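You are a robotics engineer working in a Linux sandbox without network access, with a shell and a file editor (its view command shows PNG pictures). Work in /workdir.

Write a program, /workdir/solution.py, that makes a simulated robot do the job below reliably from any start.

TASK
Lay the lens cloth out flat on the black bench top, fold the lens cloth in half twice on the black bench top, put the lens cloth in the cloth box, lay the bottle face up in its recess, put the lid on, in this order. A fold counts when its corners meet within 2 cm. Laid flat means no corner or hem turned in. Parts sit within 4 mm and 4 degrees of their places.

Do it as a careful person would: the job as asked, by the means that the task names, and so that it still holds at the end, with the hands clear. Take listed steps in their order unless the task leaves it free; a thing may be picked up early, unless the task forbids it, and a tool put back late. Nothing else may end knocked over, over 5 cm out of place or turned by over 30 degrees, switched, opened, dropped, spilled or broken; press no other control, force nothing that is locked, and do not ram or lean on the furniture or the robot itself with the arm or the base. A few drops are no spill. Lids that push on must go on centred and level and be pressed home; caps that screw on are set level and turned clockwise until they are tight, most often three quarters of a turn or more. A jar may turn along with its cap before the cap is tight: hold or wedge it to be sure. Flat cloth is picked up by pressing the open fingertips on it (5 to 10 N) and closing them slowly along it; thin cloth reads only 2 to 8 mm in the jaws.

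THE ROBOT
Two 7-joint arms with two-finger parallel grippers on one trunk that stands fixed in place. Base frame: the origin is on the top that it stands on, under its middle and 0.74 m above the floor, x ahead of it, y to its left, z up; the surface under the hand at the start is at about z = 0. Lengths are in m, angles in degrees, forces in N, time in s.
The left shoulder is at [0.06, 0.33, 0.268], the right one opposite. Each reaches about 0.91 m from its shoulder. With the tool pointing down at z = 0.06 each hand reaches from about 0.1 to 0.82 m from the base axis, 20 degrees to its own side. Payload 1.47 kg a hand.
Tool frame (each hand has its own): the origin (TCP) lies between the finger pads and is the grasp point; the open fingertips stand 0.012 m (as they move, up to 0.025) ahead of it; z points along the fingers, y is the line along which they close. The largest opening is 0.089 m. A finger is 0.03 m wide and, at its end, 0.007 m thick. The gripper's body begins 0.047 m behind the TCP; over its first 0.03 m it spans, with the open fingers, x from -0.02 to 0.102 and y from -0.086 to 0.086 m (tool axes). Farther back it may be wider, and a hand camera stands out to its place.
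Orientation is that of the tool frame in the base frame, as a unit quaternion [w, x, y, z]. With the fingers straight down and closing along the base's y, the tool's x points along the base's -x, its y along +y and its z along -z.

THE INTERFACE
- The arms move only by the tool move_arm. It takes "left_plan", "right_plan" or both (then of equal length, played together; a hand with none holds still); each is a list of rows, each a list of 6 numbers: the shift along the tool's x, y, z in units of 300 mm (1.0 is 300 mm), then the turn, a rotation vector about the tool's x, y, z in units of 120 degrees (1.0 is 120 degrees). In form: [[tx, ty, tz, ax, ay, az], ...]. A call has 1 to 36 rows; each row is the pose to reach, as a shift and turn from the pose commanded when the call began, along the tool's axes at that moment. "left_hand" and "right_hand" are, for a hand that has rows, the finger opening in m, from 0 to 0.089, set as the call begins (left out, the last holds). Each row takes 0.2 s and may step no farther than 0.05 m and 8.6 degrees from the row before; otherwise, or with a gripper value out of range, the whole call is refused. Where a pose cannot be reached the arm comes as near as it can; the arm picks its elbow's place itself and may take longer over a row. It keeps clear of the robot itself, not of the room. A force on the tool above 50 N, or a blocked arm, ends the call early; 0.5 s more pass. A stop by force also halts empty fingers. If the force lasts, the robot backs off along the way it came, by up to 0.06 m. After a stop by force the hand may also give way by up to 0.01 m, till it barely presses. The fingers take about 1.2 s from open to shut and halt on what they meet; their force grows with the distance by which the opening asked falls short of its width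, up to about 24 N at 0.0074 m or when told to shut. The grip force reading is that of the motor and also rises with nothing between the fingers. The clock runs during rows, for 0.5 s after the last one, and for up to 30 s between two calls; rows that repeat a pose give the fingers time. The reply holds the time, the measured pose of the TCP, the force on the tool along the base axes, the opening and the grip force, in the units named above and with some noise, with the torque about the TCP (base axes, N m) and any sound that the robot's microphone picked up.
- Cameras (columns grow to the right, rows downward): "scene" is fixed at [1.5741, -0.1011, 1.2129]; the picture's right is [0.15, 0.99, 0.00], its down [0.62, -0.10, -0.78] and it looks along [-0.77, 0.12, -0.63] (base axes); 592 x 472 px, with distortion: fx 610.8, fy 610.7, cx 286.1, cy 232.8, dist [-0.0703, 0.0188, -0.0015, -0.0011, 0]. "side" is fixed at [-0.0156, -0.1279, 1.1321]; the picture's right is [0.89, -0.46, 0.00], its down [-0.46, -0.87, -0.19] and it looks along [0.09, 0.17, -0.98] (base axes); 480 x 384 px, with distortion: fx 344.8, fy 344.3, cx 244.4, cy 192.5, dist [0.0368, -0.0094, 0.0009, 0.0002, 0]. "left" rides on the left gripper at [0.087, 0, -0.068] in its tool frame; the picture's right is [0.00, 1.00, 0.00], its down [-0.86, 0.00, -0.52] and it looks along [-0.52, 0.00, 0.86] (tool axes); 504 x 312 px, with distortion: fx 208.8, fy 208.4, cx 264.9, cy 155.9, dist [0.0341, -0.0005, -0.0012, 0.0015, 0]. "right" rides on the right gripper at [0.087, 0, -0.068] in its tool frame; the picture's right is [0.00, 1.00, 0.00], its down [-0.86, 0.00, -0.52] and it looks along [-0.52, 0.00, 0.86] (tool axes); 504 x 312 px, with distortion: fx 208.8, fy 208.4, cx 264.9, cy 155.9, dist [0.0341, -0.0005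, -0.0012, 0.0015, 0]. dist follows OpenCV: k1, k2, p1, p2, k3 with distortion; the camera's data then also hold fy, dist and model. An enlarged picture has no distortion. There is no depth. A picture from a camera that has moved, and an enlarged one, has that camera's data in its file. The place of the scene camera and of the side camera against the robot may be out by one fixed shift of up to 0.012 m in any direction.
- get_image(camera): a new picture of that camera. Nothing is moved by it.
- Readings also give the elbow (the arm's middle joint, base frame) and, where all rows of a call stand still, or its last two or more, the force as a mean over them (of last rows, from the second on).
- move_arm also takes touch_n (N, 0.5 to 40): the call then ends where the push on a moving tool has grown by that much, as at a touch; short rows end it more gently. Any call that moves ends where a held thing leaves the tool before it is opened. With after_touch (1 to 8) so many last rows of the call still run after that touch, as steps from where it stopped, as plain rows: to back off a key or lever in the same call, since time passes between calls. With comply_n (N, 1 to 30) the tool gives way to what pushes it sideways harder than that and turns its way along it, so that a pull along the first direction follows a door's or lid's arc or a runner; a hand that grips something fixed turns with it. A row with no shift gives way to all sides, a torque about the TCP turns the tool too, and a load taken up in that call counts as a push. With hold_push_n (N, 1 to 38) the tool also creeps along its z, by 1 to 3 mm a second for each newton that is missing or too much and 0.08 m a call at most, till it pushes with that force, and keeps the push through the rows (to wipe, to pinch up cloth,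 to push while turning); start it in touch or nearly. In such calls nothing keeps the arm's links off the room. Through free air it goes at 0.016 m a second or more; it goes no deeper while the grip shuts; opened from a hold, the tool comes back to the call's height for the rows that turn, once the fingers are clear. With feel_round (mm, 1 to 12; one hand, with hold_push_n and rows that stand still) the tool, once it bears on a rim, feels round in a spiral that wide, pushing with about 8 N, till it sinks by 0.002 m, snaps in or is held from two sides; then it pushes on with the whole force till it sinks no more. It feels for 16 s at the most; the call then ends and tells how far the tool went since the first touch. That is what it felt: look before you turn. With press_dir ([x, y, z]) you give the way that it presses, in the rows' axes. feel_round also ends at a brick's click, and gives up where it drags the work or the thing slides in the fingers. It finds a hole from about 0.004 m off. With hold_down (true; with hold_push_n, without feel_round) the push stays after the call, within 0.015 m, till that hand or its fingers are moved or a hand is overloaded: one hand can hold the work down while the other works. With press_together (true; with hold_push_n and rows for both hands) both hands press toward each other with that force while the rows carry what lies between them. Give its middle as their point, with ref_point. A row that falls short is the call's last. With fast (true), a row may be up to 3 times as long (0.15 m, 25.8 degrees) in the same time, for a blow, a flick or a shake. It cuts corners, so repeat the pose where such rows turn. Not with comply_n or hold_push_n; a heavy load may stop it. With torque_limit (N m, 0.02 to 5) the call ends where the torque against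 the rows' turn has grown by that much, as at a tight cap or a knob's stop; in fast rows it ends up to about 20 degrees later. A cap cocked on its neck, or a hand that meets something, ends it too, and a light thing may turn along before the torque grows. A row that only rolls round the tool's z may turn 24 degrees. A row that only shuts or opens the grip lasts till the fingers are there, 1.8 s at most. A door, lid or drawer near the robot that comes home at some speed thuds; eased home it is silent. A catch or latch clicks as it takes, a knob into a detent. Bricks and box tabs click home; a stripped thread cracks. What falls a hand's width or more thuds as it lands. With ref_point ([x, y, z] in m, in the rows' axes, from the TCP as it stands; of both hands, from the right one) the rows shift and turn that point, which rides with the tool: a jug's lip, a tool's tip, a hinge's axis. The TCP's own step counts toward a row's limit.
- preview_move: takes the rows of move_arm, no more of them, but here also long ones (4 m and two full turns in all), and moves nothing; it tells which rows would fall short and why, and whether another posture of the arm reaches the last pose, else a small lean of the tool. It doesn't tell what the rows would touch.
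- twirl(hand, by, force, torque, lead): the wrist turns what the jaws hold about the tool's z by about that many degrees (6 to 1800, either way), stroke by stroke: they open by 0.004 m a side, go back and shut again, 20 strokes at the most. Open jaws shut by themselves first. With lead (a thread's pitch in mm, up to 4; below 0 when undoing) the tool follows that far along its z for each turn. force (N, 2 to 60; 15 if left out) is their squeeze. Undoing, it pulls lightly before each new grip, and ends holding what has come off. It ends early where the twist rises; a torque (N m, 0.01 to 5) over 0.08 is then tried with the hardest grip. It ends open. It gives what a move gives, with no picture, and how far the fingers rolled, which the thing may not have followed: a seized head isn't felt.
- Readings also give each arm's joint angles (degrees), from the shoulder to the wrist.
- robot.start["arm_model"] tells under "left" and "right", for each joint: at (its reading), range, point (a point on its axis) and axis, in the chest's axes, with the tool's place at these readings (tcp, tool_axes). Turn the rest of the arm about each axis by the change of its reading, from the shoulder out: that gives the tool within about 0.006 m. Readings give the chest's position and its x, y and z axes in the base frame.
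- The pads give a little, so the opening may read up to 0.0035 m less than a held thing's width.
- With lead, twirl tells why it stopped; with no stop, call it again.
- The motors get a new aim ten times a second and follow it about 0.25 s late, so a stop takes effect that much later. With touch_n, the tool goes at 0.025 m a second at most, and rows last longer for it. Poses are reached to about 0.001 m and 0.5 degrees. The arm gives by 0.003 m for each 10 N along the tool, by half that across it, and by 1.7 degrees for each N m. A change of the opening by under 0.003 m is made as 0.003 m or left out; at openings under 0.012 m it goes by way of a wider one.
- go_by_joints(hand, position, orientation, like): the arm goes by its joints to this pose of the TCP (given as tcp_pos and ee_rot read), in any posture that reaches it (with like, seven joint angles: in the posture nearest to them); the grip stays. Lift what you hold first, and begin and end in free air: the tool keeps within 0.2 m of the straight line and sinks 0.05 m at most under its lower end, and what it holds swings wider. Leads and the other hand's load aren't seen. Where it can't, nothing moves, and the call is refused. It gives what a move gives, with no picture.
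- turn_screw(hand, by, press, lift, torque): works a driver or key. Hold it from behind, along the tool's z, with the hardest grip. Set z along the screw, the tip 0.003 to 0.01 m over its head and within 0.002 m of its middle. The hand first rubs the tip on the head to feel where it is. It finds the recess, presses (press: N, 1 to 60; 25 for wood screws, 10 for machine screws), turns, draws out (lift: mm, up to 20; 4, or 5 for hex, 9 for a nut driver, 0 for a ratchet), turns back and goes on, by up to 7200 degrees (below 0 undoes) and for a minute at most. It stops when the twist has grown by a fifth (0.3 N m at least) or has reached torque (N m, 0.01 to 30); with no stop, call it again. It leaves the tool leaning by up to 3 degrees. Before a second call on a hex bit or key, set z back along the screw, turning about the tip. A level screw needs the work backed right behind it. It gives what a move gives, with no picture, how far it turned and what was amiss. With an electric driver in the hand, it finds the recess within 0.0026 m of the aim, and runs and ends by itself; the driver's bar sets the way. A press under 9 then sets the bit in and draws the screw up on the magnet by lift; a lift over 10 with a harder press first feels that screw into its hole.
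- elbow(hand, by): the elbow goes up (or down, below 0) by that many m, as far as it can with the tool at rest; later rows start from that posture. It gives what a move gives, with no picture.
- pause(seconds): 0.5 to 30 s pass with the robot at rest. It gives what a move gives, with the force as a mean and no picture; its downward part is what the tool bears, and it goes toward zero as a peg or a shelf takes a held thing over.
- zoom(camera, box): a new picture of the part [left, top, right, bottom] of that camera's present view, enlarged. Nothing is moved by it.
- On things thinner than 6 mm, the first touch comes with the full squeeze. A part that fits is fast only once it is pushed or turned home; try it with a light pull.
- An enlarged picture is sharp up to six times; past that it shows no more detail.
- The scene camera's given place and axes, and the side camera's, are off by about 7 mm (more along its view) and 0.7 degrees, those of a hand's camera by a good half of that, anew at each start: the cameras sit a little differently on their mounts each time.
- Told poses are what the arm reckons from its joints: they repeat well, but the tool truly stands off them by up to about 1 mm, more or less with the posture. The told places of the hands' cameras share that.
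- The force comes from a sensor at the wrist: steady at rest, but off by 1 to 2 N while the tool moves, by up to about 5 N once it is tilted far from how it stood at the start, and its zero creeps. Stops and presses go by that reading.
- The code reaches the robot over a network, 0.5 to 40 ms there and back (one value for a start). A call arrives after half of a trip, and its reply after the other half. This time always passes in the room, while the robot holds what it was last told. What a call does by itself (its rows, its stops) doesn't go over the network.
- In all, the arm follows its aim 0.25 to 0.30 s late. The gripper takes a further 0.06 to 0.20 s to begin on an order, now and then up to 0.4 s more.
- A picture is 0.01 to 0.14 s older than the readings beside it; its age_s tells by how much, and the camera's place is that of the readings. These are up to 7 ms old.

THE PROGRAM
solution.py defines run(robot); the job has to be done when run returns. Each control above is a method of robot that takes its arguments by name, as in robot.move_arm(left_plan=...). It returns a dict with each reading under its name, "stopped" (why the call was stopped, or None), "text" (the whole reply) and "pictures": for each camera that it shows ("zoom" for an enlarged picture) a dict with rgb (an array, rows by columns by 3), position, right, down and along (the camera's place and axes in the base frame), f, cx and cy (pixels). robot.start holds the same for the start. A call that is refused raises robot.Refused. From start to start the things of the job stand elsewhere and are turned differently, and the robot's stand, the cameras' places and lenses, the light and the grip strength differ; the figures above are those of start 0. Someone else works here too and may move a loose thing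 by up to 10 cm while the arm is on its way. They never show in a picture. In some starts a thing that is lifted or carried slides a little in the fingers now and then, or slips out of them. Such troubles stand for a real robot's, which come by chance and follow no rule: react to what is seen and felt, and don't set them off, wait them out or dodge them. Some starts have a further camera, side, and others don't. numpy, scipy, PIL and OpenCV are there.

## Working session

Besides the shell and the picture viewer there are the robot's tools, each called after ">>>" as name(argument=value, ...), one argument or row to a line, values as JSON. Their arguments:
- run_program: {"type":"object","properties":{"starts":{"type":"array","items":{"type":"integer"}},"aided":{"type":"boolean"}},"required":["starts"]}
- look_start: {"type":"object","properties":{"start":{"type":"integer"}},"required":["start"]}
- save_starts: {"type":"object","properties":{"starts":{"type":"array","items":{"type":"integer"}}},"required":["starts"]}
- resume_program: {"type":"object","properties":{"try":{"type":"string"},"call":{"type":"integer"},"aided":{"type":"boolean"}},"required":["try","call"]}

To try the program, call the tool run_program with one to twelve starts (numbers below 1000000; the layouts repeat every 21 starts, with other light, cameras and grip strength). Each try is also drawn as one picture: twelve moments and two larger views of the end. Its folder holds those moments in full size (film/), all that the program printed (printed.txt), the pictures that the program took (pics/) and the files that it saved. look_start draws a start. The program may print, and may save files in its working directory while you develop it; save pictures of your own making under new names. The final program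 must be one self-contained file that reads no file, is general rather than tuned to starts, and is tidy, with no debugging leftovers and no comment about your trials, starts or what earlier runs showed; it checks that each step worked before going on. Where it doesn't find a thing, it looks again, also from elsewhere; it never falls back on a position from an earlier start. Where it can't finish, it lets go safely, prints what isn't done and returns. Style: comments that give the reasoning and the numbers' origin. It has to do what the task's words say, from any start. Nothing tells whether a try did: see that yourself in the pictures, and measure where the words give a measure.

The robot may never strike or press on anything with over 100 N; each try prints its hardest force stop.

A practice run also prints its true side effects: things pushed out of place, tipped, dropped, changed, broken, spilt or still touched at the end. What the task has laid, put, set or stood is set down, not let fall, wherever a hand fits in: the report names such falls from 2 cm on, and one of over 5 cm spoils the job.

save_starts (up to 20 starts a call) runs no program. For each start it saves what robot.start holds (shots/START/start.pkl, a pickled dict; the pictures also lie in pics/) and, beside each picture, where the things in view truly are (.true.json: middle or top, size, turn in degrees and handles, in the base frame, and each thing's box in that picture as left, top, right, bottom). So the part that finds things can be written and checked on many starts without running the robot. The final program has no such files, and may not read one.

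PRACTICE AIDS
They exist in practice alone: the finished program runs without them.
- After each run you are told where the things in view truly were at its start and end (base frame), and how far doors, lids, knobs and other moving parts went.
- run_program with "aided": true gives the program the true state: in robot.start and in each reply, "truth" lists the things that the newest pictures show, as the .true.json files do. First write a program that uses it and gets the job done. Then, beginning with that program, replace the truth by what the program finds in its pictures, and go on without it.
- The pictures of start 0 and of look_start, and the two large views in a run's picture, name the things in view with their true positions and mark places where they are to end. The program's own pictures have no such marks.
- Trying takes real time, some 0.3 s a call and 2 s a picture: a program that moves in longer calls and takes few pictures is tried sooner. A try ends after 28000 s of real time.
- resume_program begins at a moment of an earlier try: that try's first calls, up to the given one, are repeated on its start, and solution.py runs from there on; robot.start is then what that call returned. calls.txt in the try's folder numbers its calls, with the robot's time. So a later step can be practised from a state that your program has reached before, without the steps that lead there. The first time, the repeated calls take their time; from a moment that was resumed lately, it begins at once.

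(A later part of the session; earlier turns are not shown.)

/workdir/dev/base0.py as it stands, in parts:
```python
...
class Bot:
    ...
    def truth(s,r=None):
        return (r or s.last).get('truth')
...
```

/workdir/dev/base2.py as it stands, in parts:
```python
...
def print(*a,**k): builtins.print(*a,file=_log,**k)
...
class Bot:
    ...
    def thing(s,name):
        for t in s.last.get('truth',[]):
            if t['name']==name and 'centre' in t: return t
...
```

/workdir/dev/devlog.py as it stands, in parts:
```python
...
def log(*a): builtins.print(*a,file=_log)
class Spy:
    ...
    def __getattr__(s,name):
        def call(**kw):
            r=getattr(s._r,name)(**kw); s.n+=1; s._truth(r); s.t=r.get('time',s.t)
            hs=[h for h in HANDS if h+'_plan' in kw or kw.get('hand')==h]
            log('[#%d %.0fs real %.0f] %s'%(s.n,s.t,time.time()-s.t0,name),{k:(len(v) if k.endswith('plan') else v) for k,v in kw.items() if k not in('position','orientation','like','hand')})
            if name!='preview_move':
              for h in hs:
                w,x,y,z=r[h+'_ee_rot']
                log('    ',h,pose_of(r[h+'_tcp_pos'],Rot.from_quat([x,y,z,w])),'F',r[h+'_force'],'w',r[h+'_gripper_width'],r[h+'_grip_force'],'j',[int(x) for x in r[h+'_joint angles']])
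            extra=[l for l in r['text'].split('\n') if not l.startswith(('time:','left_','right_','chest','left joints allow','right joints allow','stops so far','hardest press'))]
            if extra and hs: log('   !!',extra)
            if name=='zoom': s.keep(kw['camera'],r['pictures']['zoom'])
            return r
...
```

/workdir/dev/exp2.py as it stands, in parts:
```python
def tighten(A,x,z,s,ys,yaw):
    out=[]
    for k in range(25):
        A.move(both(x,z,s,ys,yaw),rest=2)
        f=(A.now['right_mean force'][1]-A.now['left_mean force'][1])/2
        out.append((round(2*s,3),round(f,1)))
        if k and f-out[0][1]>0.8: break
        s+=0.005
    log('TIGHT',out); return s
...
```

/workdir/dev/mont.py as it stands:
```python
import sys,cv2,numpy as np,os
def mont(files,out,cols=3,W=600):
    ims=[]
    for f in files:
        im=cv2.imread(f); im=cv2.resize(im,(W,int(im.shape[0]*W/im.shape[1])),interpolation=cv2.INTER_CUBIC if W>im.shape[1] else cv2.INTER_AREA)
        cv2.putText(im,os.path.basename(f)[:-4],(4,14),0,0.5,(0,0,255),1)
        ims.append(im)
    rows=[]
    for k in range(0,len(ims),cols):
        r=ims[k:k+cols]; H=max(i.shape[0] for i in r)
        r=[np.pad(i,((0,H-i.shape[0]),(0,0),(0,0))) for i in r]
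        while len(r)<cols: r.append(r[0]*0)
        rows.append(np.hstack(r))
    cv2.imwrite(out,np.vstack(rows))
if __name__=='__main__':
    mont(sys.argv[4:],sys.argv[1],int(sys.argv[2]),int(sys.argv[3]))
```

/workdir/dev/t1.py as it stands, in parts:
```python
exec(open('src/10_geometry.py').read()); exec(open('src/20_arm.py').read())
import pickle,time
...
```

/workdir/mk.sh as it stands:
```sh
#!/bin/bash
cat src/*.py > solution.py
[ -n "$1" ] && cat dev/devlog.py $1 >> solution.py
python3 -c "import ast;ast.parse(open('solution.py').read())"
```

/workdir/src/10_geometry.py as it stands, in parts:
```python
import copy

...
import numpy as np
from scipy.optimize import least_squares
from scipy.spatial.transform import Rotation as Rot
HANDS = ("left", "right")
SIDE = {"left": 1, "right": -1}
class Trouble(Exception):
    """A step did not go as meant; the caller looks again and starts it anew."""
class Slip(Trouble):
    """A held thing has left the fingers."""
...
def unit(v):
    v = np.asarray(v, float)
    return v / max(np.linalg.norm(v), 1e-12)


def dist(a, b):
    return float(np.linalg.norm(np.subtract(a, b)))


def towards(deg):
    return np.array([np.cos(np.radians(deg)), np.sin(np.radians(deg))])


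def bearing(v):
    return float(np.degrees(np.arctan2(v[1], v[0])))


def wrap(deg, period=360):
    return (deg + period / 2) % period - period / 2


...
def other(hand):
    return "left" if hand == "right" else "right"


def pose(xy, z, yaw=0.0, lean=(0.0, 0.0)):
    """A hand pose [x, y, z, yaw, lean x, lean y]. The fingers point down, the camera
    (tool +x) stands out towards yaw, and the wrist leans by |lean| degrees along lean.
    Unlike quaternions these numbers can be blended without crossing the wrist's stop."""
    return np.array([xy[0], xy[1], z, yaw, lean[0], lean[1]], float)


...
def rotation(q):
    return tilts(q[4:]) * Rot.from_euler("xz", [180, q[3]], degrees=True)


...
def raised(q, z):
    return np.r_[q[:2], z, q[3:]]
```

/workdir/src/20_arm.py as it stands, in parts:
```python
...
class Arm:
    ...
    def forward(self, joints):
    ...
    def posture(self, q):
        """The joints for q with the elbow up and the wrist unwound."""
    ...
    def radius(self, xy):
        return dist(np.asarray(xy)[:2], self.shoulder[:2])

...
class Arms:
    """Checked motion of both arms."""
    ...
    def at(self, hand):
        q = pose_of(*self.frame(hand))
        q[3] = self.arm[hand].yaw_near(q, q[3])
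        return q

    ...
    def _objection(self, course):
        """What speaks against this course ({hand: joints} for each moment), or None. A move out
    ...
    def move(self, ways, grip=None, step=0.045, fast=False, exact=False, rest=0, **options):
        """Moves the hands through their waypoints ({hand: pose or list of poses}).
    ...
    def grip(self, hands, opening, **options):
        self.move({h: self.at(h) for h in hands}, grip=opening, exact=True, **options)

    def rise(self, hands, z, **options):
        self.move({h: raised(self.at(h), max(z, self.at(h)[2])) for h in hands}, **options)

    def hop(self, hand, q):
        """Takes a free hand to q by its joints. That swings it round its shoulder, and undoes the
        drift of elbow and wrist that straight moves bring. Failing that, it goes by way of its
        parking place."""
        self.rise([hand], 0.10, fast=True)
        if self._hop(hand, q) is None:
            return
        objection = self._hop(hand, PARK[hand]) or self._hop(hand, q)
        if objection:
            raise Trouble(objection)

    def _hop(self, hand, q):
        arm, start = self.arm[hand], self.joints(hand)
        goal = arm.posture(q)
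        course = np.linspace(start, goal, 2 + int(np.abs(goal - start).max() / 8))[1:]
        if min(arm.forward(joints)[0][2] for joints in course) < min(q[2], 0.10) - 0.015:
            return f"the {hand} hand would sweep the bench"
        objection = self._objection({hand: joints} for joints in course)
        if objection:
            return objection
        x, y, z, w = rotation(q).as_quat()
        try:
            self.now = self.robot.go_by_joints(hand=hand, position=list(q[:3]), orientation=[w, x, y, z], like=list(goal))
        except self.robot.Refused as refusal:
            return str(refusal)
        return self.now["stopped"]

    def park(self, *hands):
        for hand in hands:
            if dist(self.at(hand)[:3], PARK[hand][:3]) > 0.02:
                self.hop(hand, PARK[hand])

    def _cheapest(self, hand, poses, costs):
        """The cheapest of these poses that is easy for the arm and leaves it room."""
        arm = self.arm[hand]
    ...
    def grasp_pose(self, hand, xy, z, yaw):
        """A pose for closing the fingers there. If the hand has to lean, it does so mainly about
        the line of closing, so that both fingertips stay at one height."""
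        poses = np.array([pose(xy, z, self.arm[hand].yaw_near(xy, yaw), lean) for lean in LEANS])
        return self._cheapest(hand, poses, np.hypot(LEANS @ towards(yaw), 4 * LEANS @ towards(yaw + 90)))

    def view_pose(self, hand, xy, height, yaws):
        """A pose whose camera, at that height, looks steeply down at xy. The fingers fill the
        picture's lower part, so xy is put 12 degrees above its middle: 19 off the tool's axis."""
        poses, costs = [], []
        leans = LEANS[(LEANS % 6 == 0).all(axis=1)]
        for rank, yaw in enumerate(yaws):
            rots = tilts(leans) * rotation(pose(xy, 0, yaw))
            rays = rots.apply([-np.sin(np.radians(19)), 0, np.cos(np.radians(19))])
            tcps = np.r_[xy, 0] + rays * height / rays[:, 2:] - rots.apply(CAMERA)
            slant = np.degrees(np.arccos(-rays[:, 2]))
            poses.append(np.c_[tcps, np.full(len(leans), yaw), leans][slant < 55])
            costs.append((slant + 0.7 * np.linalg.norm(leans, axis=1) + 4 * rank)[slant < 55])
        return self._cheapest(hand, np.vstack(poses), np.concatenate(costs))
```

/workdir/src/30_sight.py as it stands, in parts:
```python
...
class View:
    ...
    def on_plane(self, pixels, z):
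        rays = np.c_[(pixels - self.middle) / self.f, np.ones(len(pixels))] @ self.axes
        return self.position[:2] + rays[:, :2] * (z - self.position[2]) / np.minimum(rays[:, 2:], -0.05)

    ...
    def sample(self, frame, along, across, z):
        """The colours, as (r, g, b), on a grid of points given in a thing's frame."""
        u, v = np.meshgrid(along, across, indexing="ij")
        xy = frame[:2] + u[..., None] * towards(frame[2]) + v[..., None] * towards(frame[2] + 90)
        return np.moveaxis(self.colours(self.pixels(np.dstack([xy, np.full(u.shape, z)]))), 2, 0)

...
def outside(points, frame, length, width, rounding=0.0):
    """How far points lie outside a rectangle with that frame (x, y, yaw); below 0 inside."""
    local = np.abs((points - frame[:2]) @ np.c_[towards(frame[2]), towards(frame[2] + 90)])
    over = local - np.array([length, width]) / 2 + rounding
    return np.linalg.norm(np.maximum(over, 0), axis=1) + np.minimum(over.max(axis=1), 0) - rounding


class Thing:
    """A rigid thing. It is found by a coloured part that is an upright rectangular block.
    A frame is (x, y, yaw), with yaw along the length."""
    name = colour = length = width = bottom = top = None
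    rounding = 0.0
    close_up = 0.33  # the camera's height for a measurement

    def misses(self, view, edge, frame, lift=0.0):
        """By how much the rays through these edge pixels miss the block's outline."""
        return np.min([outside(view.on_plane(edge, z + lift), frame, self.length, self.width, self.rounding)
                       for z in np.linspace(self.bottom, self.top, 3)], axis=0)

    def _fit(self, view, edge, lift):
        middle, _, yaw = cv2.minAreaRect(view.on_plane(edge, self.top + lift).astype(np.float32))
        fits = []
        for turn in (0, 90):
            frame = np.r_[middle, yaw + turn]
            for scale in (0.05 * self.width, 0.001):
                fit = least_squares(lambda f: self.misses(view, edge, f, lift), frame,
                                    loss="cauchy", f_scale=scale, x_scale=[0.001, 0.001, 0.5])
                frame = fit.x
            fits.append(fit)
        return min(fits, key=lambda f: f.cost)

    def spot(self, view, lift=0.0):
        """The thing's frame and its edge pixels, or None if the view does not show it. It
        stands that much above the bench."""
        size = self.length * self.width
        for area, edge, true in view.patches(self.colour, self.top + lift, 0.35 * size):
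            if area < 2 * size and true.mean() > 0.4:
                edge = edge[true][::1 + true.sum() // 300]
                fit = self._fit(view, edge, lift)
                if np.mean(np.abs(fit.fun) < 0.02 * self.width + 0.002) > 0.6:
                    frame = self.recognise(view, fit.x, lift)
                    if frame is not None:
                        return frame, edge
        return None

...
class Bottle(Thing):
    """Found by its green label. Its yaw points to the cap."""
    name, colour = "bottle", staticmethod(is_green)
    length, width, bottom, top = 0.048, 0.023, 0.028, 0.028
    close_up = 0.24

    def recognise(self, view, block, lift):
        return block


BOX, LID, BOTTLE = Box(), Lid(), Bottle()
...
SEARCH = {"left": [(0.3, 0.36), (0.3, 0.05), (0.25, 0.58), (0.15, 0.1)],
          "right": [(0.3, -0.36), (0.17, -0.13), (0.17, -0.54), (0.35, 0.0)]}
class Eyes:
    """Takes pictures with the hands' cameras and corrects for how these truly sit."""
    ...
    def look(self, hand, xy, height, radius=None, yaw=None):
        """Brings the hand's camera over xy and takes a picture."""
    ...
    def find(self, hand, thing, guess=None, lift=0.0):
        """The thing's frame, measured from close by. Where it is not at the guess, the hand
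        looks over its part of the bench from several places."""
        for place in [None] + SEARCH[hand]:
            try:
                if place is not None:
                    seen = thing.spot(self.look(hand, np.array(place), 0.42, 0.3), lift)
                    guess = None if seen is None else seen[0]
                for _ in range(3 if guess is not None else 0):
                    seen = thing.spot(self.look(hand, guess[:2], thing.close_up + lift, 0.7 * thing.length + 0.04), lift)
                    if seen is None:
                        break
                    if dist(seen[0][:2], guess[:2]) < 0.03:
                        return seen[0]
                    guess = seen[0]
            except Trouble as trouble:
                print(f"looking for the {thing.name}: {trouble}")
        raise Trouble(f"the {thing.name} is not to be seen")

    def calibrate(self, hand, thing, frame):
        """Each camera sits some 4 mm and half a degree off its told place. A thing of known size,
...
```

View /tmp/m.png

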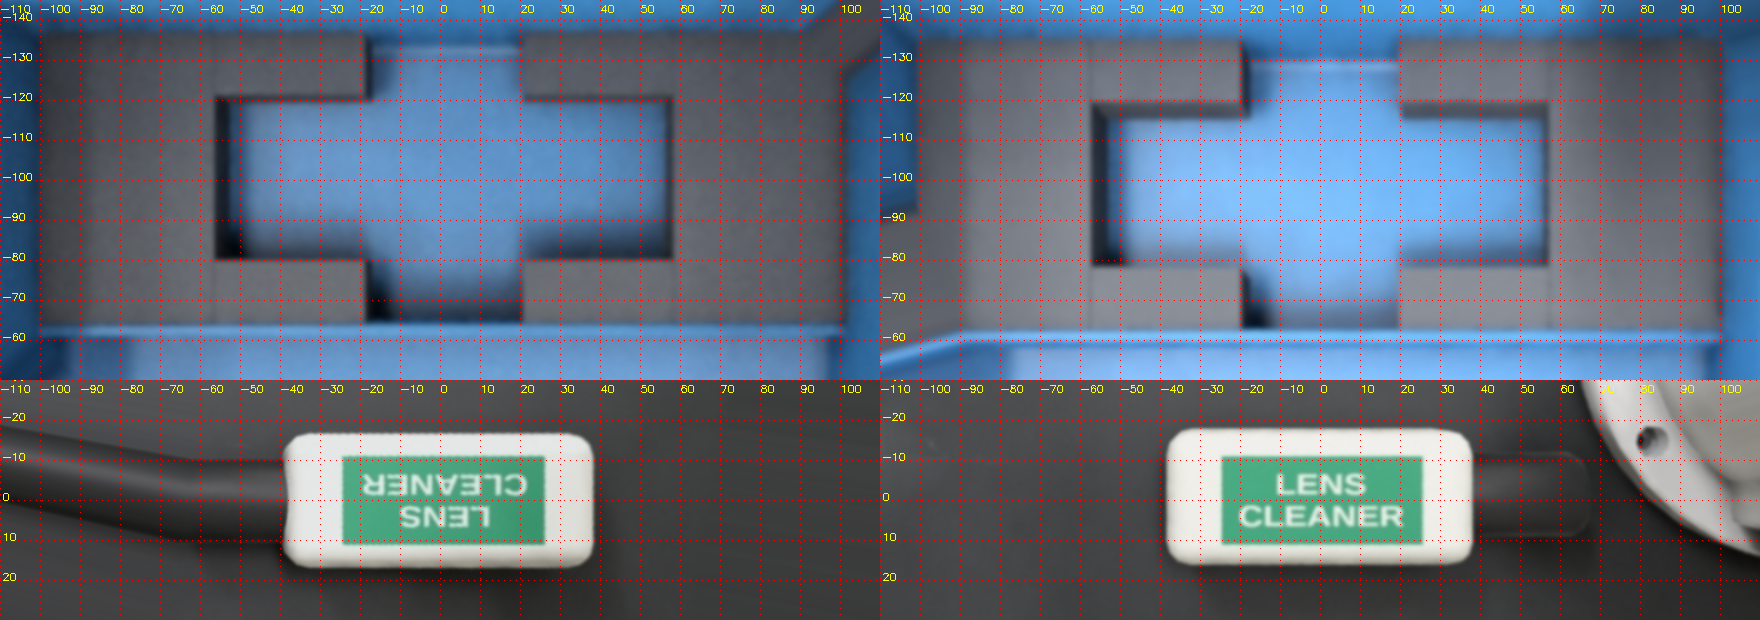

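```bash
cd /workdir && grep -v "^   cloth" runs/022_start0/log.txt | grep -A3 "#49" | cut -c1-170; python3 - <<'E'
s=open('src/30_sight.py').read()
s=s.replace("for scale in (0.05 * self.width, 0.001):","for scale in (0.05 * self.width, 0.015 * self.width):")
s=s.replace("< 0.02 * self.width + 0.002) > 0.6","< 0.04 * self.width + 0.002) > 0.65")
s=s.replace("close_up = 0.33 ","close_up = 0.35 ")
s=s.replace('''    length, width, bottom, top = 0.048, 0.023, 0.028, 0.028
    close_up = 0.24

    def recognise(self, view, block, lift):
        return block
''','''    length, width, bottom, top = 0.050, 0.022, 0.028, 0.028
    close_up = 0.24
    label_offset = 0.016  # from the label's middle to the bottle's

    def recognise(self, view, block, lift):
        z = self.top + lift
        rim = view.sample(block, [-0.031, 0.031], [-0.006, 0.006], z)
        if np.median(rim[0]) < 1.3 * view.sample(block, [-0.022, 0.022], [-0.009, 0.009], z)[0].mean():
            return None  # no white body round it

        def cap_ahead(frame):
            # The label reads towards the cap, and its lower line is the longer one. Also the
            # cap is darker than the bench.
            ends = np.r_[np.linspace(-0.02, -0.013, 8), np.linspace(0.013, 0.02, 8)]
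            line = view.sample(frame, ends, np.linspace(-0.006, -0.002, 5), z)[0].mean()
            cap = view.sample(frame, np.linspace(0.048, 0.064, 5), np.linspace(-0.008, 0.008, 5), 0.02 + lift).mean()
            return np.log(line + 1) - 0.3 * np.log(cap + 1)

        frame = max((block, block + [0, 0, 180]), key=cap_ahead)
        return np.r_[frame[:2] + self.label_offset * towards(frame[2]), wrap(frame[2])]
''')
s=s.replace("0.7 * thing.length + 0.04","0.55 * thing.length + 0.06")
open('src/30_sight.py','w').write(s)
s=open('src/20_arm.py').read()
s=s.replace("so xy is put 12 degrees above its middle: 19 off","so xy is put 9 degrees above its middle: 22 off").replace("np.radians(19)","np.radians(22)")
s=s.replace('''        self.move({h: raised(self.at(h), max(z, self.at(h)[2])) for h in hands}, **options)
''','''        if any(self.at(h)[2] < z - 0.003 for h in hands):
            self.move({h: raised(self.at(h), max(z, self.at(h)[2])) for h in hands}, **options)
''')
i=s.index('    def hop('); j=s.index('    def park(')
s=s[:i]+'''    def hop(self, hand, q):
        """Takes a free hand to q by its joints. That swings it round its shoulder, and undoes the
        drift of elbow and wrist that straight moves bring. If the direct way is barred, it goes by
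        way of a pose farther out."""
        self.rise([hand], 0.10, fast=True)
        arm, goal = self.arm[hand], self.arm[hand].posture(q)
        detours = [pose(arm.shoulder[:2] + 0.36 * towards(heading), z, heading)
                   for heading in sorted((-65, -35, 0, 35, 65), key=lambda h: abs(h - arm.heading(q))) for z in (0.16, 0.3)]
        objection = None
        for way in [[]] + [[detour] for detour in detours]:
            stops = [self.joints(hand)] + [arm.posture(via) for via in way] + [goal]
            course = np.vstack([np.linspace(a, b, 2 + int(np.abs(b - a).max() / 8))[1:] for a, b in zip(stops, stops[1:])])
            if min(arm.forward(joints)[0][2] for joints in course) < min(q[2], 0.10) - 0.015:
                continue
            objection = self._objection({hand: joints} for joints in course)
            if objection is None:
                objection = self._by_joints(hand, way + [q], stops[1:])
            if objection is None:
                return
        raise Trouble(objection or f"the {hand} hand would sweep the bench")

    def _by_joints(self, hand, way, postures):
        """Returns the controller's objection, if it has one."""
        for q, joints in zip(way, postures):
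            x, y, z, w = rotation(q).as_quat()
            try:
                self.now = self.robot.go_by_joints(hand=hand, position=list(q[:3]), orientation=[w, x, y, z], like=list(joints))
            except self.robot.Refused as refusal:
                return str(refusal)
            if self.now["stopped"]:
                raise Trouble(self.now["stopped"])
        return None

'''+s[j:]
open('src/20_arm.py','w').write(s)
E
cat > src/40_cloth.py <<'E'
# -------------------------------------------------------------------- cloth
CLOTH = 0.30  # the length of a hem


class Outline:
    """The cloth's outline on the bench, anticlockwise, with a point for each millimetre.
    Folds inside it hardly show, so all judgements go by the outline alone."""

    def __init__(self, view, z=0.002):
        patches = view.patches(is_yellow, z, 0.0006)
        if not patches:
            raise Trouble("the cloth is not in view")
        self.area, edge, true = patches[0]
        ring = view.on_plane(edge, z)
        if cv2.contourArea(ring.astype(np.float32), True) < 0:
            ring, true = ring[::-1], true[::-1]
        ring = gaussian_filter1d(ring, 1, axis=0, mode="wrap")
        way = np.r_[0, np.cumsum(np.linalg.norm(np.roll(ring, -1, axis=0) - ring, axis=1))][:-1]
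        marks = np.arange(0, way[-1], 0.001)
        self.points = np.c_[np.interp(marks, way, ring[:, 0]), np.interp(marks, way, ring[:, 1])]
        self.true = np.interp(marks, way, true) > 0.5
        self.middle = (self.points.min(axis=0) + self.points.max(axis=0)) / 2
        self.share = self.area / CLOTH ** 2

    def bends(self, reach=25):
        """For each point the inner angle and its bisector, judged over so many mm to each side."""
        back, on = (np.roll(self.points, k, axis=0) - self.points for k in (reach, -reach))
        onward = np.degrees(np.arctan2(on[:, 1], on[:, 0]))
        angles = (np.degrees(np.arctan2(back[:, 1], back[:, 0])) - onward) % 360
        return angles, wrap(onward + angles / 2)

    def tip(self, index):
        angles, inward = self.bends()
        return Tip(self.points[index], inward[index], angles[index])

    def farthest(self, direction, near=None):
        """The tip that reaches farthest that way, of the whole outline or within 4 cm of near."""
        reach = self.points @ towards(direction) - ~self.true
        if near is not None:
            reach -= np.linalg.norm(self.points - near, axis=1) > 0.04
        return self.tip(int(np.argmax(reach)))

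    def tips(self, widest=135):
        """The outline's tips, in order."""
        angles = self.bends()[0]
        sharpest = minimum_filter1d(angles, 61, mode="wrap")
        return [self.tip(i) for i in np.flatnonzero((angles == sharpest) & (angles < widest) & self.true)]

    def fit(self, length, width):
        """The frame of the rectangle of that size that fits best, how far the outline strays from
        it, and how far the rectangle's corners lie from the outline."""
        middle, (a, b), yaw = cv2.minAreaRect(self.points.astype(np.float32))
        fit = least_squares(lambda f: outside(self.points[self.true][::3], f, length, width),
                            np.r_[middle, yaw + 90 * (a < b)], loss="soft_l1", f_scale=0.003, x_scale=[.001, .001, .5])
        gaps = [np.linalg.norm(self.points - corner, axis=1).min() for corner in corners_of(fit.x, length, width)]
        return fit.x, np.abs(fit.fun).max(), np.array(gaps)


Tip = namedtuple("Tip", "xy inward angle")


def corners_of(frame, length, width):
    along, across = towards(frame[2]) * length / 2, towards(frame[2] + 90) * width / 2
    return frame[:2] + np.array([along + across, -along + across, -along - across, along - across])


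E
sed -i 's/^import copy$/import copy\nfrom collections import namedtuple/; s/^from scipy.optimize import least_squares/from scipy.ndimage import gaussian_filter1d, minimum_filter1d\nfrom scipy.optimize import least_squares/' src/10_geometry.py
cat > src/50_job.py <<'E'
# ---------------------------------------------------------------------- job
BENCH_FRONT = 0.51
TIPS_DOWN = 0.026  # the TCP's height when the shut fingertips touch the bench
EMPTY = 0.001      # shut jaws read less than this only with nothing between them


class Job:
    def __init__(self, robot):
        self.arms = Arms(robot)
        self.eyes = Eyes(self.arms)
        self.box = self.lid = self.bottle = self.place = None

    # ------------------------------------------------------------ getting ready
    def survey(self):
        arms, eyes = self.arms, self.eyes
        try:
            arms.park("right", "left")
        except Trouble:
            arms.park("left", "right")
        self.box = eyes.calibrate("left", BOX, eyes.find("left", BOX))
        arms.park("left")
        self.lid = eyes.calibrate("right", LID, eyes.find("right", LID))
        self.bottle = eyes.find("right", BOTTLE)
        # The flat cloth goes at the bench's front edge, clear of the box, and as nearly between
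        # the shoulders as that allows, because both hands must reach its near corners.
        self.place = np.array([BENCH_FRONT - CLOTH / 2 - 0.012, min(0.04, self.box[1] - 0.29)])

    # ------------------------------------------------------------ handling cloth
    def holds(self, *hands):
        return all(EMPTY < self.arms.opening(h) < 0.012 for h in hands)

    def see_cloth(self, hand, xy=None, height=0.44):
        """The outline of the whole cloth, seen from above."""
        for place in [self.place if xy is None else xy] + SEARCH[hand]:
            try:
                for _ in range(3):
                    outline = Outline(self.eyes.look(hand, np.array(place), height, 0.25, 0))
                    if outline.true.mean() > 0.97 or dist(outline.middle, place) < 0.03:
                        return outline
                    place = outline.middle
            except Trouble as trouble:
                print(f"looking for the cloth: {trouble}")
        raise Trouble("the cloth is not to be seen")

    def _closing_yaw(self, hand, xy, inward):
        """Closing along inward, with the cloth towards the other hand's side if the wrist allows."""
        yaw = inward + 90 * SIDE[hand]
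        return yaw if abs(wrap(yaw - self.arms.arm[hand].heading(xy))) < 125 else yaw + 180

    def pinch(self, spots, opening):
        """Presses the open fingertips on the cloth ({hand: (xy, yaw)}), closes them slowly, and lifts
        a little. Returns whether all hands hold."""
        arms = self.arms
        poses = {h: arms.grasp_pose(h, xy, TIPS_DOWN, yaw) for h, (xy, yaw) in spots.items()}
        hands = list(poses)
        arms.move({h: [raised(q, 0.09), raised(q, 0.04)] for h, q in poses.items()}, grip=opening)
        arms.move({h: raised(q, 0.02) for h, q in poses.items()}, exact=True, touch_n=4)
        arms.grip(hands, opening, rest=2, hold_push_n=8)
        for narrower in (0.03, 0.014, 0.0):
            self._squeeze(hands, narrower, hold_push_n=8)
        # A finger that drags on the bare bench spends part of the squeeze; a second try gets it all.
        weak = [h for h in hands if arms.now[h + "_grip_force"] < 12 and self.holds(h)]
        if weak:
            self._squeeze(weak, 0.009)
            self._squeeze(weak, 0.0)
        try:
            arms.rise(hands, 0.05)
        except Slip:
            return False
        return self.holds(*hands)

    def _squeeze(self, hands, opening, **options):
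        try:
            self.arms.grip(hands, opening, **options)
        except Slip:  # cloth that bunches up between the fingers is taken for a loss
            self.arms.grip(hands, opening, **options)

    def take(self, hand, tip):
        """Pinches the cloth at that tip. A small bite gets a single layer most often, a larger one
        holds more surely. Returns the tip as it was last seen."""
        for bite, opening in ((0.016, 0.04), (0.022, 0.05), (0.025, 0.07), (0.035, 0.06)):
            yaw = self._closing_yaw(hand, tip.xy, tip.inward)
            closer = Outline(self.eyes.look(hand, tip.xy, 0.21, 0.09, yaw)).farthest(tip.inward + 180, tip.xy)
            if dist(closer.xy, tip.xy) > 0.041:
                raise Trouble("the cloth has moved")
            tip = closer
            xy = tip.xy + bite * towards(tip.inward)
            if self.pinch({hand: (xy, self._closing_yaw(hand, xy, tip.inward))}, opening):
                return tip
            self.let_go(hand)
        raise Trouble("the cloth could not be pinched")

    def let_go(self, *hands):
        self.arms.grip(hands, 0.04)
        self.arms.rise(hands, 0.12, fast=True)

    def wipe_off(self, ways, length=0.045):
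        """Lets go and strokes the pinched fold out, each hand along its bearing."""
        arms = self.arms
        arms.grip(list(ways), 0.03)
        low = {h: raised(arms.at(h), TIPS_DOWN + 0.003) for h in ways}
        arms.move({h: [low[h], shifted(low[h], length * towards(ways[h]))] for h in ways}, step=0.02, exact=True)
        arms.rise(list(ways), 0.12, fast=True)

    def stretch(self, pair, first, last, pull):
        """Parts the hands (pair(half span) gives their poses) until the cloth pulls that hard.
        Returns half the span."""
        arms = self.arms
        forces = []
        for half in np.arange(first, last, 0.005):
            poses = pair(half)
            arms.move(poses, rest=2)
            between = unit(poses["left"][:3] - poses["right"][:3])
            forces.append(np.subtract(arms.now["right_mean force"], arms.now["left_mean force"]) @ between / 2)
            if forces[-1] - forces[0] > pull:
                break
        if not self.holds(*HANDS):
            raise Slip("the cloth has slipped")
        return half

    # ------------------------------------------------------------ laying it flat
    def pinchable(self, hand, xy):
        """Whether that hand can get its fingers down there, clear of the other things."""
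        if xy[0] > BENCH_FRONT or self.arms.arm[other(hand)].radius(xy) < 0.22:
            return False
        for frame, length, width in ((self.box, BOX.length, BOX.width), (self.bottle, 0.108, 0.034)):
            if outside(xy[None], frame, length, width)[0] < 0.035:
                return False
        return 0.17 < self.arms.arm[hand].radius(xy) < 0.70 and np.hypot(*xy) > 0.14

    def first_hold(self, outline):
        """Takes the cloth by its most outstanding tip. Returns the hand that has it."""
        choices = [(dist(tip.xy, outline.middle) - 0.001 * tip.angle - 0.1 * abs(self.arms.arm[h].radius(tip.xy) - 0.4), h, tip)
                   for tip in outline.tips(170) for h in HANDS if self.pinchable(h, tip.xy + 0.02 * towards(tip.inward))]
        if not choices:
            raise Trouble("no tip of the cloth is in reach")
        _, hand, tip = max(choices, key=lambda choice: choice[0])
        self.arms.park(other(hand))
        self.take(hand, tip)
        return hand

    def trail(self, hand):
        """Lets the cloth hang from the hand and trails it down on the bench. What hung lowest is
        a corner, and is now the tail; the other hand takes it. Returns the trail's length."""
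        arms, y, side = self.arms, self.place[1], SIDE[hand]
        way = [pose((0.37, y + side * out), z) for out, z in ((-0.15, 0.46), (0.07, 0.32), (0.23, 0.17), (0.33, 0.095))]
        arms.move({hand: [raised(arms.at(hand), 0.12), way[0]]}, rest=3)
        arms.move({hand: way[1:]})
        if not self.holds(hand):
            raise Slip("the cloth has slipped")
        outline = Outline(self.eyes.look(other(hand), np.array([0.36, y - side * 0.03]), 0.38, 0.25, 0))
        lengths = np.linalg.norm(outline.points - arms.at(hand)[:2], axis=1)
        self.take(other(hand), outline.tip(int(np.argmax(lengths))))
        return lengths.max()

    def lay_triangle(self, outline):
        """From any state: finds two opposite corners, stretches the diagonal between them and lays the
        cloth down as a triangle. Returns the bearing of its apex."""
        arms = self.arms
        hand = self.first_hold(outline)
        for _ in range(4):
            # only from a corner does the cloth trail longer than a hem
            if self.trail(hand) > 0.345:
                break
            self.let_go(hand)
            arms.park(hand)
            hand = other(hand)
        # The triangle is half of the square that is to be. Its apex goes to the far corner on
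        # the side where the near corner is harder to reach.
        apex = -45 if self.place[1] > -0.03 else 45

        def pair(half, ahead=0.19, z=0.29):
            return {h: pose(self.place + ahead * towards(apex) + half * towards(apex + 90 * SIDE[h]), z, apex) for h in HANDS}

        arms.move({h: [raised(arms.at(h), 0.14), pair(0.13)[h]] for h in HANDS})
        half = self.stretch(pair, 0.13, 0.205, 0.8) - 0.005
        print("diagonal", 2 * half)
        arms.move({h: [pair(half, ahead, z)[h] for ahead, z in ((0.19, 0.25), (0.08, 0.15), (0.02, 0.07), (0, 0.035))] for h in HANDS})
        self.let_go(*HANDS)
        return apex

    def open_triangle(self, apex):
        """Turns the triangle's upper layer over."""
        arms = self.arms
        hand = "left" if apex < 0 else "right"
        arms.park(other(hand))
        outline = self.see_cloth(hand)
        heights = outline.points @ towards(apex)
        base = np.percentile(heights, 10)
        if heights.max() - base < 0.14:
            return
        self.take(hand, outline.farthest(apex))
        start = arms.at(hand)
        across = 2 * (start[:2] @ towards(apex) - base) - 0.015
        arms.move({hand: [raised(shifted(start, -across * (1 - np.cos(t)) / 2 * towards(apex)), 0.035 + 0.13 * np.sin(t))
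                          for t in np.linspace(0.4, np.pi, 7)]})
        self.wipe_off({hand: apex + 180}, 0.035)

    def near_hem(self, outline):
        """The corners {hand: tip} of an open hem that faces the robot, or None."""
        tips = [tip for tip in outline.tips(125) if tip.angle > 55]
        for left, right in permutations(tips, 2):
            hem = left.xy - right.xy
            ahead = bearing(hem) - 90
            if (0.25 < np.linalg.norm(hem) < 0.32 and abs(wrap(ahead)) < 40 and outline.share > 0.56
                    and abs(wrap(left.inward - ahead + 45)) < 30 and abs(wrap(right.inward - ahead - 45)) < 30):
                return {"left": left, "right": right}
        return None

    def spread(self, corners):
        """Lifts the cloth by two corners so that it hangs open, and lays it down towards the robot."""
        arms = self.arms
        yaws = {}
        for hand in sorted(HANDS, key=lambda h: arms.arm[h].radius(corners[h].xy)):
            inward = self.take(hand, corners[hand]).inward
            yaws[hand] = arms.at(hand)[3] + wrap(-45 * SIDE[hand] - inward)
        x, y = self.place

        def pair(half, ahead=0.11, z=0.34):
            return {h: pose((x + ahead, y + half * SIDE[h]), z, yaws[h]) for h in HANDS}

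        arms.move({h: [raised(arms.at(h), 0.08), pair(0.10, 0.02, 0.2)[h], pair(0.10)[h]] for h in HANDS})
        half = self.stretch(pair, 0.10, 0.15, 1.0) - 0.003
        print("hem", 2 * half)
        way = ((0.18, 0.31), (0.11, 0.255), (-0.05, 0.10), (-0.10, 0.045), (-0.125, 0.031))
        arms.move({h: [pair(half, ahead, z)[h] for ahead, z in way] for h in HANDS}, step=0.035)
        self.wipe_off({h: 135 * SIDE[h] for h in HANDS}, 0.035)
E
python3 - <<'E'
s=open('/workdir/src/10_geometry.py').read()
s=s.replace("from collections import namedtuple\n","from collections import namedtuple\nfrom itertools import permutations\n")
s=s.replace('''    return np.r_[q[:2], z, q[3:]]
''','''    return np.r_[q[:2], z, q[3:]]


def shifted(q, by):
    return np.r_[q[:2] + by, q[2:]]
''')
open('/workdir/src/10_geometry.py','w').write(s)
E
cat > dev/exp5.py <<'E'
def state(J,tag):
    t=J.arms.robot.truth['lens cloth']; log('STATE',tag,J.arms.robot.n); print(tag,'#%d'%J.arms.robot.n,'open',t['lies_open'],end='; ')
def main(r):
    J=Job(r); J.survey()
    b=r.truth['cleaner bottle']; print('bottle err',((J.bottle[:2]-b['centre'][:2])*1000).round(1),round(wrap(J.bottle[2]-b['yaw']),1))
    pickle.dump((J.eyes.error,J.eyes.cast,(J.box,J.lid,J.bottle,J.place)),open('err.pkl','wb'))
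    o=J.see_cloth('right')
    a=J.lay_triangle(o)
    J.open_triangle(a)
    h='left' if a<0 else 'right'
    o=J.see_cloth(h); state(J,'flip'); print('share %.2f'%o.share,[(t.xy.round(2),round(t.inward),round(t.angle)) for t in o.tips()])
    c=J.near_hem(o)
    if c:
        J.arms.park(h)
        J.spread(c); J.arms.park('right'); o=J.see_cloth('left'); state(J,'spread'); print('share %.2f'%o.share,o.fit(.3,.3))
E
./mk.sh dev/exp5.py
```

```text
[#49 54s real 48] go_by_joints {}
     right [  0.023  -0.182   0.148  -8.13  -18.006  -0.105] F [-0.3, -0.2, 0.3] w 0.0888 0.0 j [97, -69, 30, 173, 11, 79, 112]
[#50 54s real 48] zoom {'camera': 'right', 'box': [198, 45, 330, 176]}
[#51 54s real 49] move_arm {'right_plan': 1, 'fast': True}
```

>>> run_program(
  starts=[1,2,5,19,20,3],
  aided=true,
)

```text
start 1: the program ran to its end; ended at 211 s after 130 calls; force stops 0; side effects: none; picture: runs/023_start1/film.png
truly, at the start (base frame, m): lens cloth middle [0.234, -0.017, 0.021], its own corners [[0.276, -0.08, 0.001], [0.208, -0.026, 0.001], [0.163, 0.104, 0.001], [0.221, -0.018, 0.063]], 18% lying open; black bench top top [0.165, 0.03, 0.0], turned 90.0 degrees; cloth box top [0.343, 0.38, 0.004], turned 90.0 degrees; cleaner bottle middle [0.036, -0.148, 0.014], turned -133.0 degrees; box lid middle [0.333, -0.354, 0.019], turned -161.0 degrees; cloth box middle [0.305, 0.38, 0.025], turned 90.0 degrees
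truly, at the end (base frame, m): lens cloth middle [0.324, 0.079, 0.005], its own corners [[0.489, 0.228, 0.001], [0.202, 0.185, 0.001], [0.177, -0.064, 0.001], [0.421, -0.07, 0.005]], 72% lying open; black bench top top [0.165, 0.03, 0.0], turned 90.0 degrees; cloth box top [0.343, 0.38, 0.004], turned 90.0 degrees; cleaner bottle middle [0.036, -0.148, 0.014], turned -133.0 degrees; box lid middle [0.333, -0.354, 0.019], turned -161.0 degrees
bottle err [-1.   0.9] 0.2
diagonal 0.3800000000000001
flip #130 open 0.72; share 0.79 [(array([0.49, 0.23]), -142, 106), (array([ 0.17, -0.02]), -19, 125), (array([ 0.18, -0.06]), 52, 111), (array([ 0.23, -0.06]), 126, 134), (array([ 0.42, -0.07]), 123, 101)]

start 2: the program ran to its end; ended at 38 s after 33 calls; force stops 0; side effects: none; picture: runs/023_start2/film.png
truly, at the start (base frame, m): lens cloth middle [0.244, 0.02, 0.02], its own corners [[0.269, -0.047, 0.001], [0.246, 0.034, 0.001], [0.214, 0.162, 0.001], [0.307, 0.046, 0.001]], 20% lying open; black bench top top [0.165, 0.03, 0.0], turned 90.0 degrees; cloth box top [0.343, 0.38, 0.004], turned 90.0 degrees; cleaner bottle middle [0.023, -0.206, 0.014], turned -93.0 degrees; box lid middle [0.331, -0.409, 0.019], turned 87.0 degrees; cloth box middle [0.305, 0.38, 0.025], turned 90.0 degrees
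truly, at the end (base frame, m): lens cloth middle [0.244, 0.02, 0.02], its own corners [[0.269, -0.047, 0.001], [0.246, 0.034, 0.001], [0.214, 0.162, 0.001], [0.307, 0.046, 0.001]], 20% lying open; black bench top top [0.165, 0.03, 0.0], turned 90.0 degrees; cloth box top [0.343, 0.38, 0.004], turned 90.0 degrees; cleaner bottle middle [0.023, -0.206, 0.014], turned -93.0 degrees; box lid middle [0.331, -0.409, 0.019], turned 87.0 degrees; cloth box middle [0.305, 0.38, 0.025], turned 90.0 degrees; yellow lead plug middle [0.253, 0.764, 0.006], turned 90.0 degrees
EXC Trouble('the bottle is not to be seen')

start 5: the program ran to its end; ended at 158 s after 108 calls; force stops 0; side effects: lens cloth is still touched; picture: runs/023_start5/film.png
truly, at the start (base frame, m): lens cloth middle [0.212, 0.088, 0.022], its own corners [[0.271, 0.034, 0.001], [0.192, 0.08, 0.001], [0.086, 0.146, 0.001], [0.159, 0.085, 0.005]], 20% lying open; black bench top top [0.165, 0.03, 0.0], turned 90.0 degrees; cloth box top [0.343, 0.38, 0.004], turned 90.0 degrees; cleaner bottle middle [0.127, -0.17, 0.014], turned -157.0 degrees; box lid middle [0.344, -0.381, 0.019], turned -168.0 degrees; cloth box middle [0.305, 0.38, 0.025], turned 90.0 degrees
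truly, at the end (base frame, m): lens cloth middle [0.276, 0.095, 0.008], its own corners [[0.154, -0.079, 0.011], [0.188, 0.19, 0.003], [0.457, 0.228, 0.001], [0.272, 0.047, 0.001]], 57% lying open; black bench top top [0.165, 0.03, 0.0], turned 90.0 degrees; cloth box top [0.343, 0.38, 0.004], turned 90.0 degrees; cleaner bottle middle [0.127, -0.17, 0.014], turned -157.0 degrees; box lid middle [0.344, -0.381, 0.019], turned -168.0 degrees; cloth box middle [0.305, 0.38, 0.025], turned 90.0 degrees
bottle err [-1.8 -2.2] -0.2
diagonal 0.3900000000000001
EXC Trouble('the left arm cannot reach that way')

start 19: the program ran to its end; ended at 13 s after 12 calls; force stops 0; side effects: none; picture: runs/023_start19/film.png
truly, at the start (base frame, m): lens cloth middle [0.311, 0.031, 0.017], its own corners [[0.355, -0.031, 0.001], [0.276, 0.034, 0.003], [0.219, 0.134, 0.001], [0.371, 0.099, 0.001]], 22% lying open; black bench top top [0.165, 0.03, 0.0], turned 90.0 degrees; cloth box top [0.343, 0.38, 0.004], turned 90.0 degrees; cleaner bottle middle [0.076, -0.133, 0.014], turned -148.0 degrees; box lid middle [0.282, -0.42, 0.019], turned 90.0 degrees; cloth box middle [0.305, 0.38, 0.025], turned 90.0 degrees
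truly, at the end (base frame, m): lens cloth middle [0.311, 0.031, 0.017], its own corners [[0.355, -0.031, 0.001], [0.276, 0.034, 0.003], [0.219, 0.134, 0.001], [0.371, 0.099, 0.001]], 22% lying open; black bench top top [0.165, 0.03, 0.0], turned 90.0 degrees; cloth box top [0.343, 0.38, 0.004], turned 90.0 degrees; cleaner bottle middle [0.076, -0.133, 0.014], turned -148.0 degrees; box lid middle [0.282, -0.42, 0.019], turned 90.0 degrees; cloth box middle [0.305, 0.38, 0.025], turned 90.0 degrees
EXC Trouble('the box was not seen from all sides')

start 20: the program ran to its end; ended at 178 s after 113 calls; force stops 0; side effects: none; picture: runs/023_start20/film.png
truly, at the start (base frame, m): lens cloth middle [0.278, -0.141, 0.02], its own corners [[0.316, -0.208, 0.001], [0.248, -0.148, 0.001], [0.176, -0.042, 0.001], [0.246, -0.15, 0.035]], 19% lying open; black bench top top [0.165, -0.17, 0.0], turned 90.0 degrees; cloth box top [0.343, 0.18, 0.004], turned 90.0 degrees; cleaner bottle middle [0.051, -0.566, 0.014], turned 157.0 degrees; box lid middle [0.331, -0.604, 0.019], turned 110.0 degrees; cloth box middle [0.305, 0.18, 0.025], turned 90.0 degrees
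truly, at the end (base frame, m): lens cloth middle [0.316, -0.152, 0.001], its own corners [[0.461, -0.322, 0.004], [0.167, -0.284, 0.014], [0.17, 0.017, 0.001], [0.479, -0.016, 0.004]], 97% lying open; black bench top top [0.165, -0.17, 0.0], turned 90.0 degrees; cloth box top [0.343, 0.18, 0.004], turned 90.0 degrees; cleaner bottle middle [0.051, -0.566, 0.014], turned 157.0 degrees; box lid middle [0.331, -0.604, 0.019], turned 110.0 degrees; yellow lead plug middle [0.253, 0.564, 0.006], turned 90.0 degrees; cloth box middle [0.305, 0.18, 0.025], turned 90.0 degrees
bottle err [0.1 3.3] -0.2
diagonal 0.3900000000000001
EXC Trouble('the right arm cannot reach that way')

start 3: the program ran to its end; ended at 181 s after 113 calls; force stops 0; side effects: lens cloth is still touched; picture: runs/023_start3/film.png
truly, at the start (base frame, m): lens cloth middle [0.309, -0.167, 0.02], its own corners [[0.348, -0.232, 0.001], [0.278, -0.173, 0.011], [0.236, -0.047, 0.001], [0.305, -0.158, 0.071]], 19% lying open; black bench top top [0.165, -0.17, 0.0], turned 90.0 degrees; cloth box top [0.343, 0.18, 0.004], turned 90.0 degrees; cleaner bottle middle [0.108, -0.567, 0.014], turned 136.0 degrees; box lid middle [0.371, -0.488, 0.019], turned -172.0 degrees; cloth box middle [0.305, 0.18, 0.025], turned 90.0 degrees; red tape gun middle [0.302, -1.043, 0.029], turned -175.0 degrees
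truly, at the end (base frame, m): lens cloth middle [0.312, -0.15, 0.002], its own corners [[0.453, -0.324, 0.001], [0.168, -0.265, 0.019], [0.172, 0.025, 0.001], [0.482, -0.02, 0.003]], 97% lying open; black bench top top [0.165, -0.17, 0.0], turned 90.0 degrees; cloth box top [0.343, 0.18, 0.004], turned 90.0 degrees; cleaner bottle middle [0.108, -0.567, 0.014], turned 136.0 degrees; box lid middle [0.371, -0.488, 0.019], turned -172.0 degrees; yellow test lead middle [0.373, 0.586, 0.003]; yellow lead plug middle [0.253, 0.564, 0.006], turned 90.0 degrees; yellow lead plug middle [0.253, 0.608, 0.006], turned 90.0 degrees; cloth box middle [0.305, 0.18, 0.025], turned 90.0 degrees
bottle err [-3.2  1.2] -0.4
diagonal 0.3900000000000001
EXC Trouble('the right arm has no room that way')
```

```bash
cd /workdir && cat > dev/lg.sh <<'E'
#!/bin/bash
# lg.sh run n : last n call lines, compact
grep -v "^   cloth" runs/$1/log.txt | awk '/^Traceback/{exit} {print}' | tail -$2 | sed -E "s/real [0-9]+//; s/'//g; s/ +/ /g" | cut -c1-190
grep -E "line [0-9]+, in" runs/$1/log.txt | sed -E 's/.*in //' | tr '\n' '>' ; echo
E
chmod +x dev/lg.sh; for r in 023_start5 023_start20 023_start3; do dev/lg.sh $r 6; done; python3 dev/mont.py /tmp/m.png 5 380 $(ls runs/023_start2/s0*.png | tail -5) $(ls runs/023_start19/s0*.png | tail -2) $(ls runs/023_start1/s1*.png | tail -3) $(ls runs/023_start5/s*.png | tail -2) $(ls runs/023_start20/s*.png | tail -2) $(ls runs/023_start3/s*.png | tail -2|head -1)
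```

```text
[#106 154s ] move_arm {left_plan: 1}
 left [ 0.475 -0.079 0.046 -123.282 -0.046 -0.155] F [0.0, 0.1, 0.0] w 0.0024 22.2 j [48, 34, -4, 100, 3, 45, -80]
[#107 157s ] move_arm {left_plan: 13}
 left [ 0.201 0.198 0.034 -123.383 3.012 -2.933] F [-0.1, 0.5, -0.4] w 0.0024 21.5 j [47, -29, -6, 180, -5, 32, -76]
[#108 158s ] move_arm {left_plan: 1, left_hand: 0.03}
 left [ 0.2 0.198 0.033 -123.383 2.857 -2.887] F [0.1, 0.2, 0.2] w 0.0295 0.0 j [47, -28, -5, 180, -5, 32, -76]
run>main>open_triangle>wipe_off>move>
[#111 172s ] move_arm {right_plan: 1}
 right [ 0.483 0.023 0.045 132.459 -0.046 -0.105] F [-0.4, -0.1, -0.6] w 0.0024 28.4 j [40, 29, 0, 109, 0, 41, -93]
[#112 176s ] move_arm {right_plan: 16}
 right [ 0.189 -0.271 0.036 132.323 16.797 7.549] F [-1.3, 0.3, 0.1] w 0.0024 28.2 j [31, -28, -8, 177, -5, 48, -104]
[#113 178s ] move_arm {right_plan: 1, right_hand: 0.03}
 right [ 0.189 -0.271 0.035 132.323 16.693 7.596] F [-1.3, 0.3, 0.3] w 0.0304 0.0 j [31, -28, -8, 177, -5, 48, -103]
run>main>open_triangle>wipe_off>move>
[#111 175s ] move_arm {right_plan: 1}
 right [ 0.46 0.024 0.045 135.844 0.192 0.169] F [0.1, -0.5, -0.1] w 0.0025 8.6 j [42, 27, -1, 113, 0, 40, -94]
[#112 179s ] move_arm {right_plan: 16}
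 right [ 0.176 -0.26 0.034 135.663 16.674 10.111] F [-0.3, -0.8, -0.3] w 0.0025 8.8 j [35, -27, -6, 178, -4, 49, -101]
[#113 181s ] move_arm {right_plan: 1, right_hand: 0.03}
 right [ 0.176 -0.26 0.034 135.663 16.674 10.111] F [0.0, -0.7, 0.0] w 0.0302 0.1 j [35, -27, -6, 178, -4, 49, -101]
run>main>open_triangle>wipe_off>move>
```

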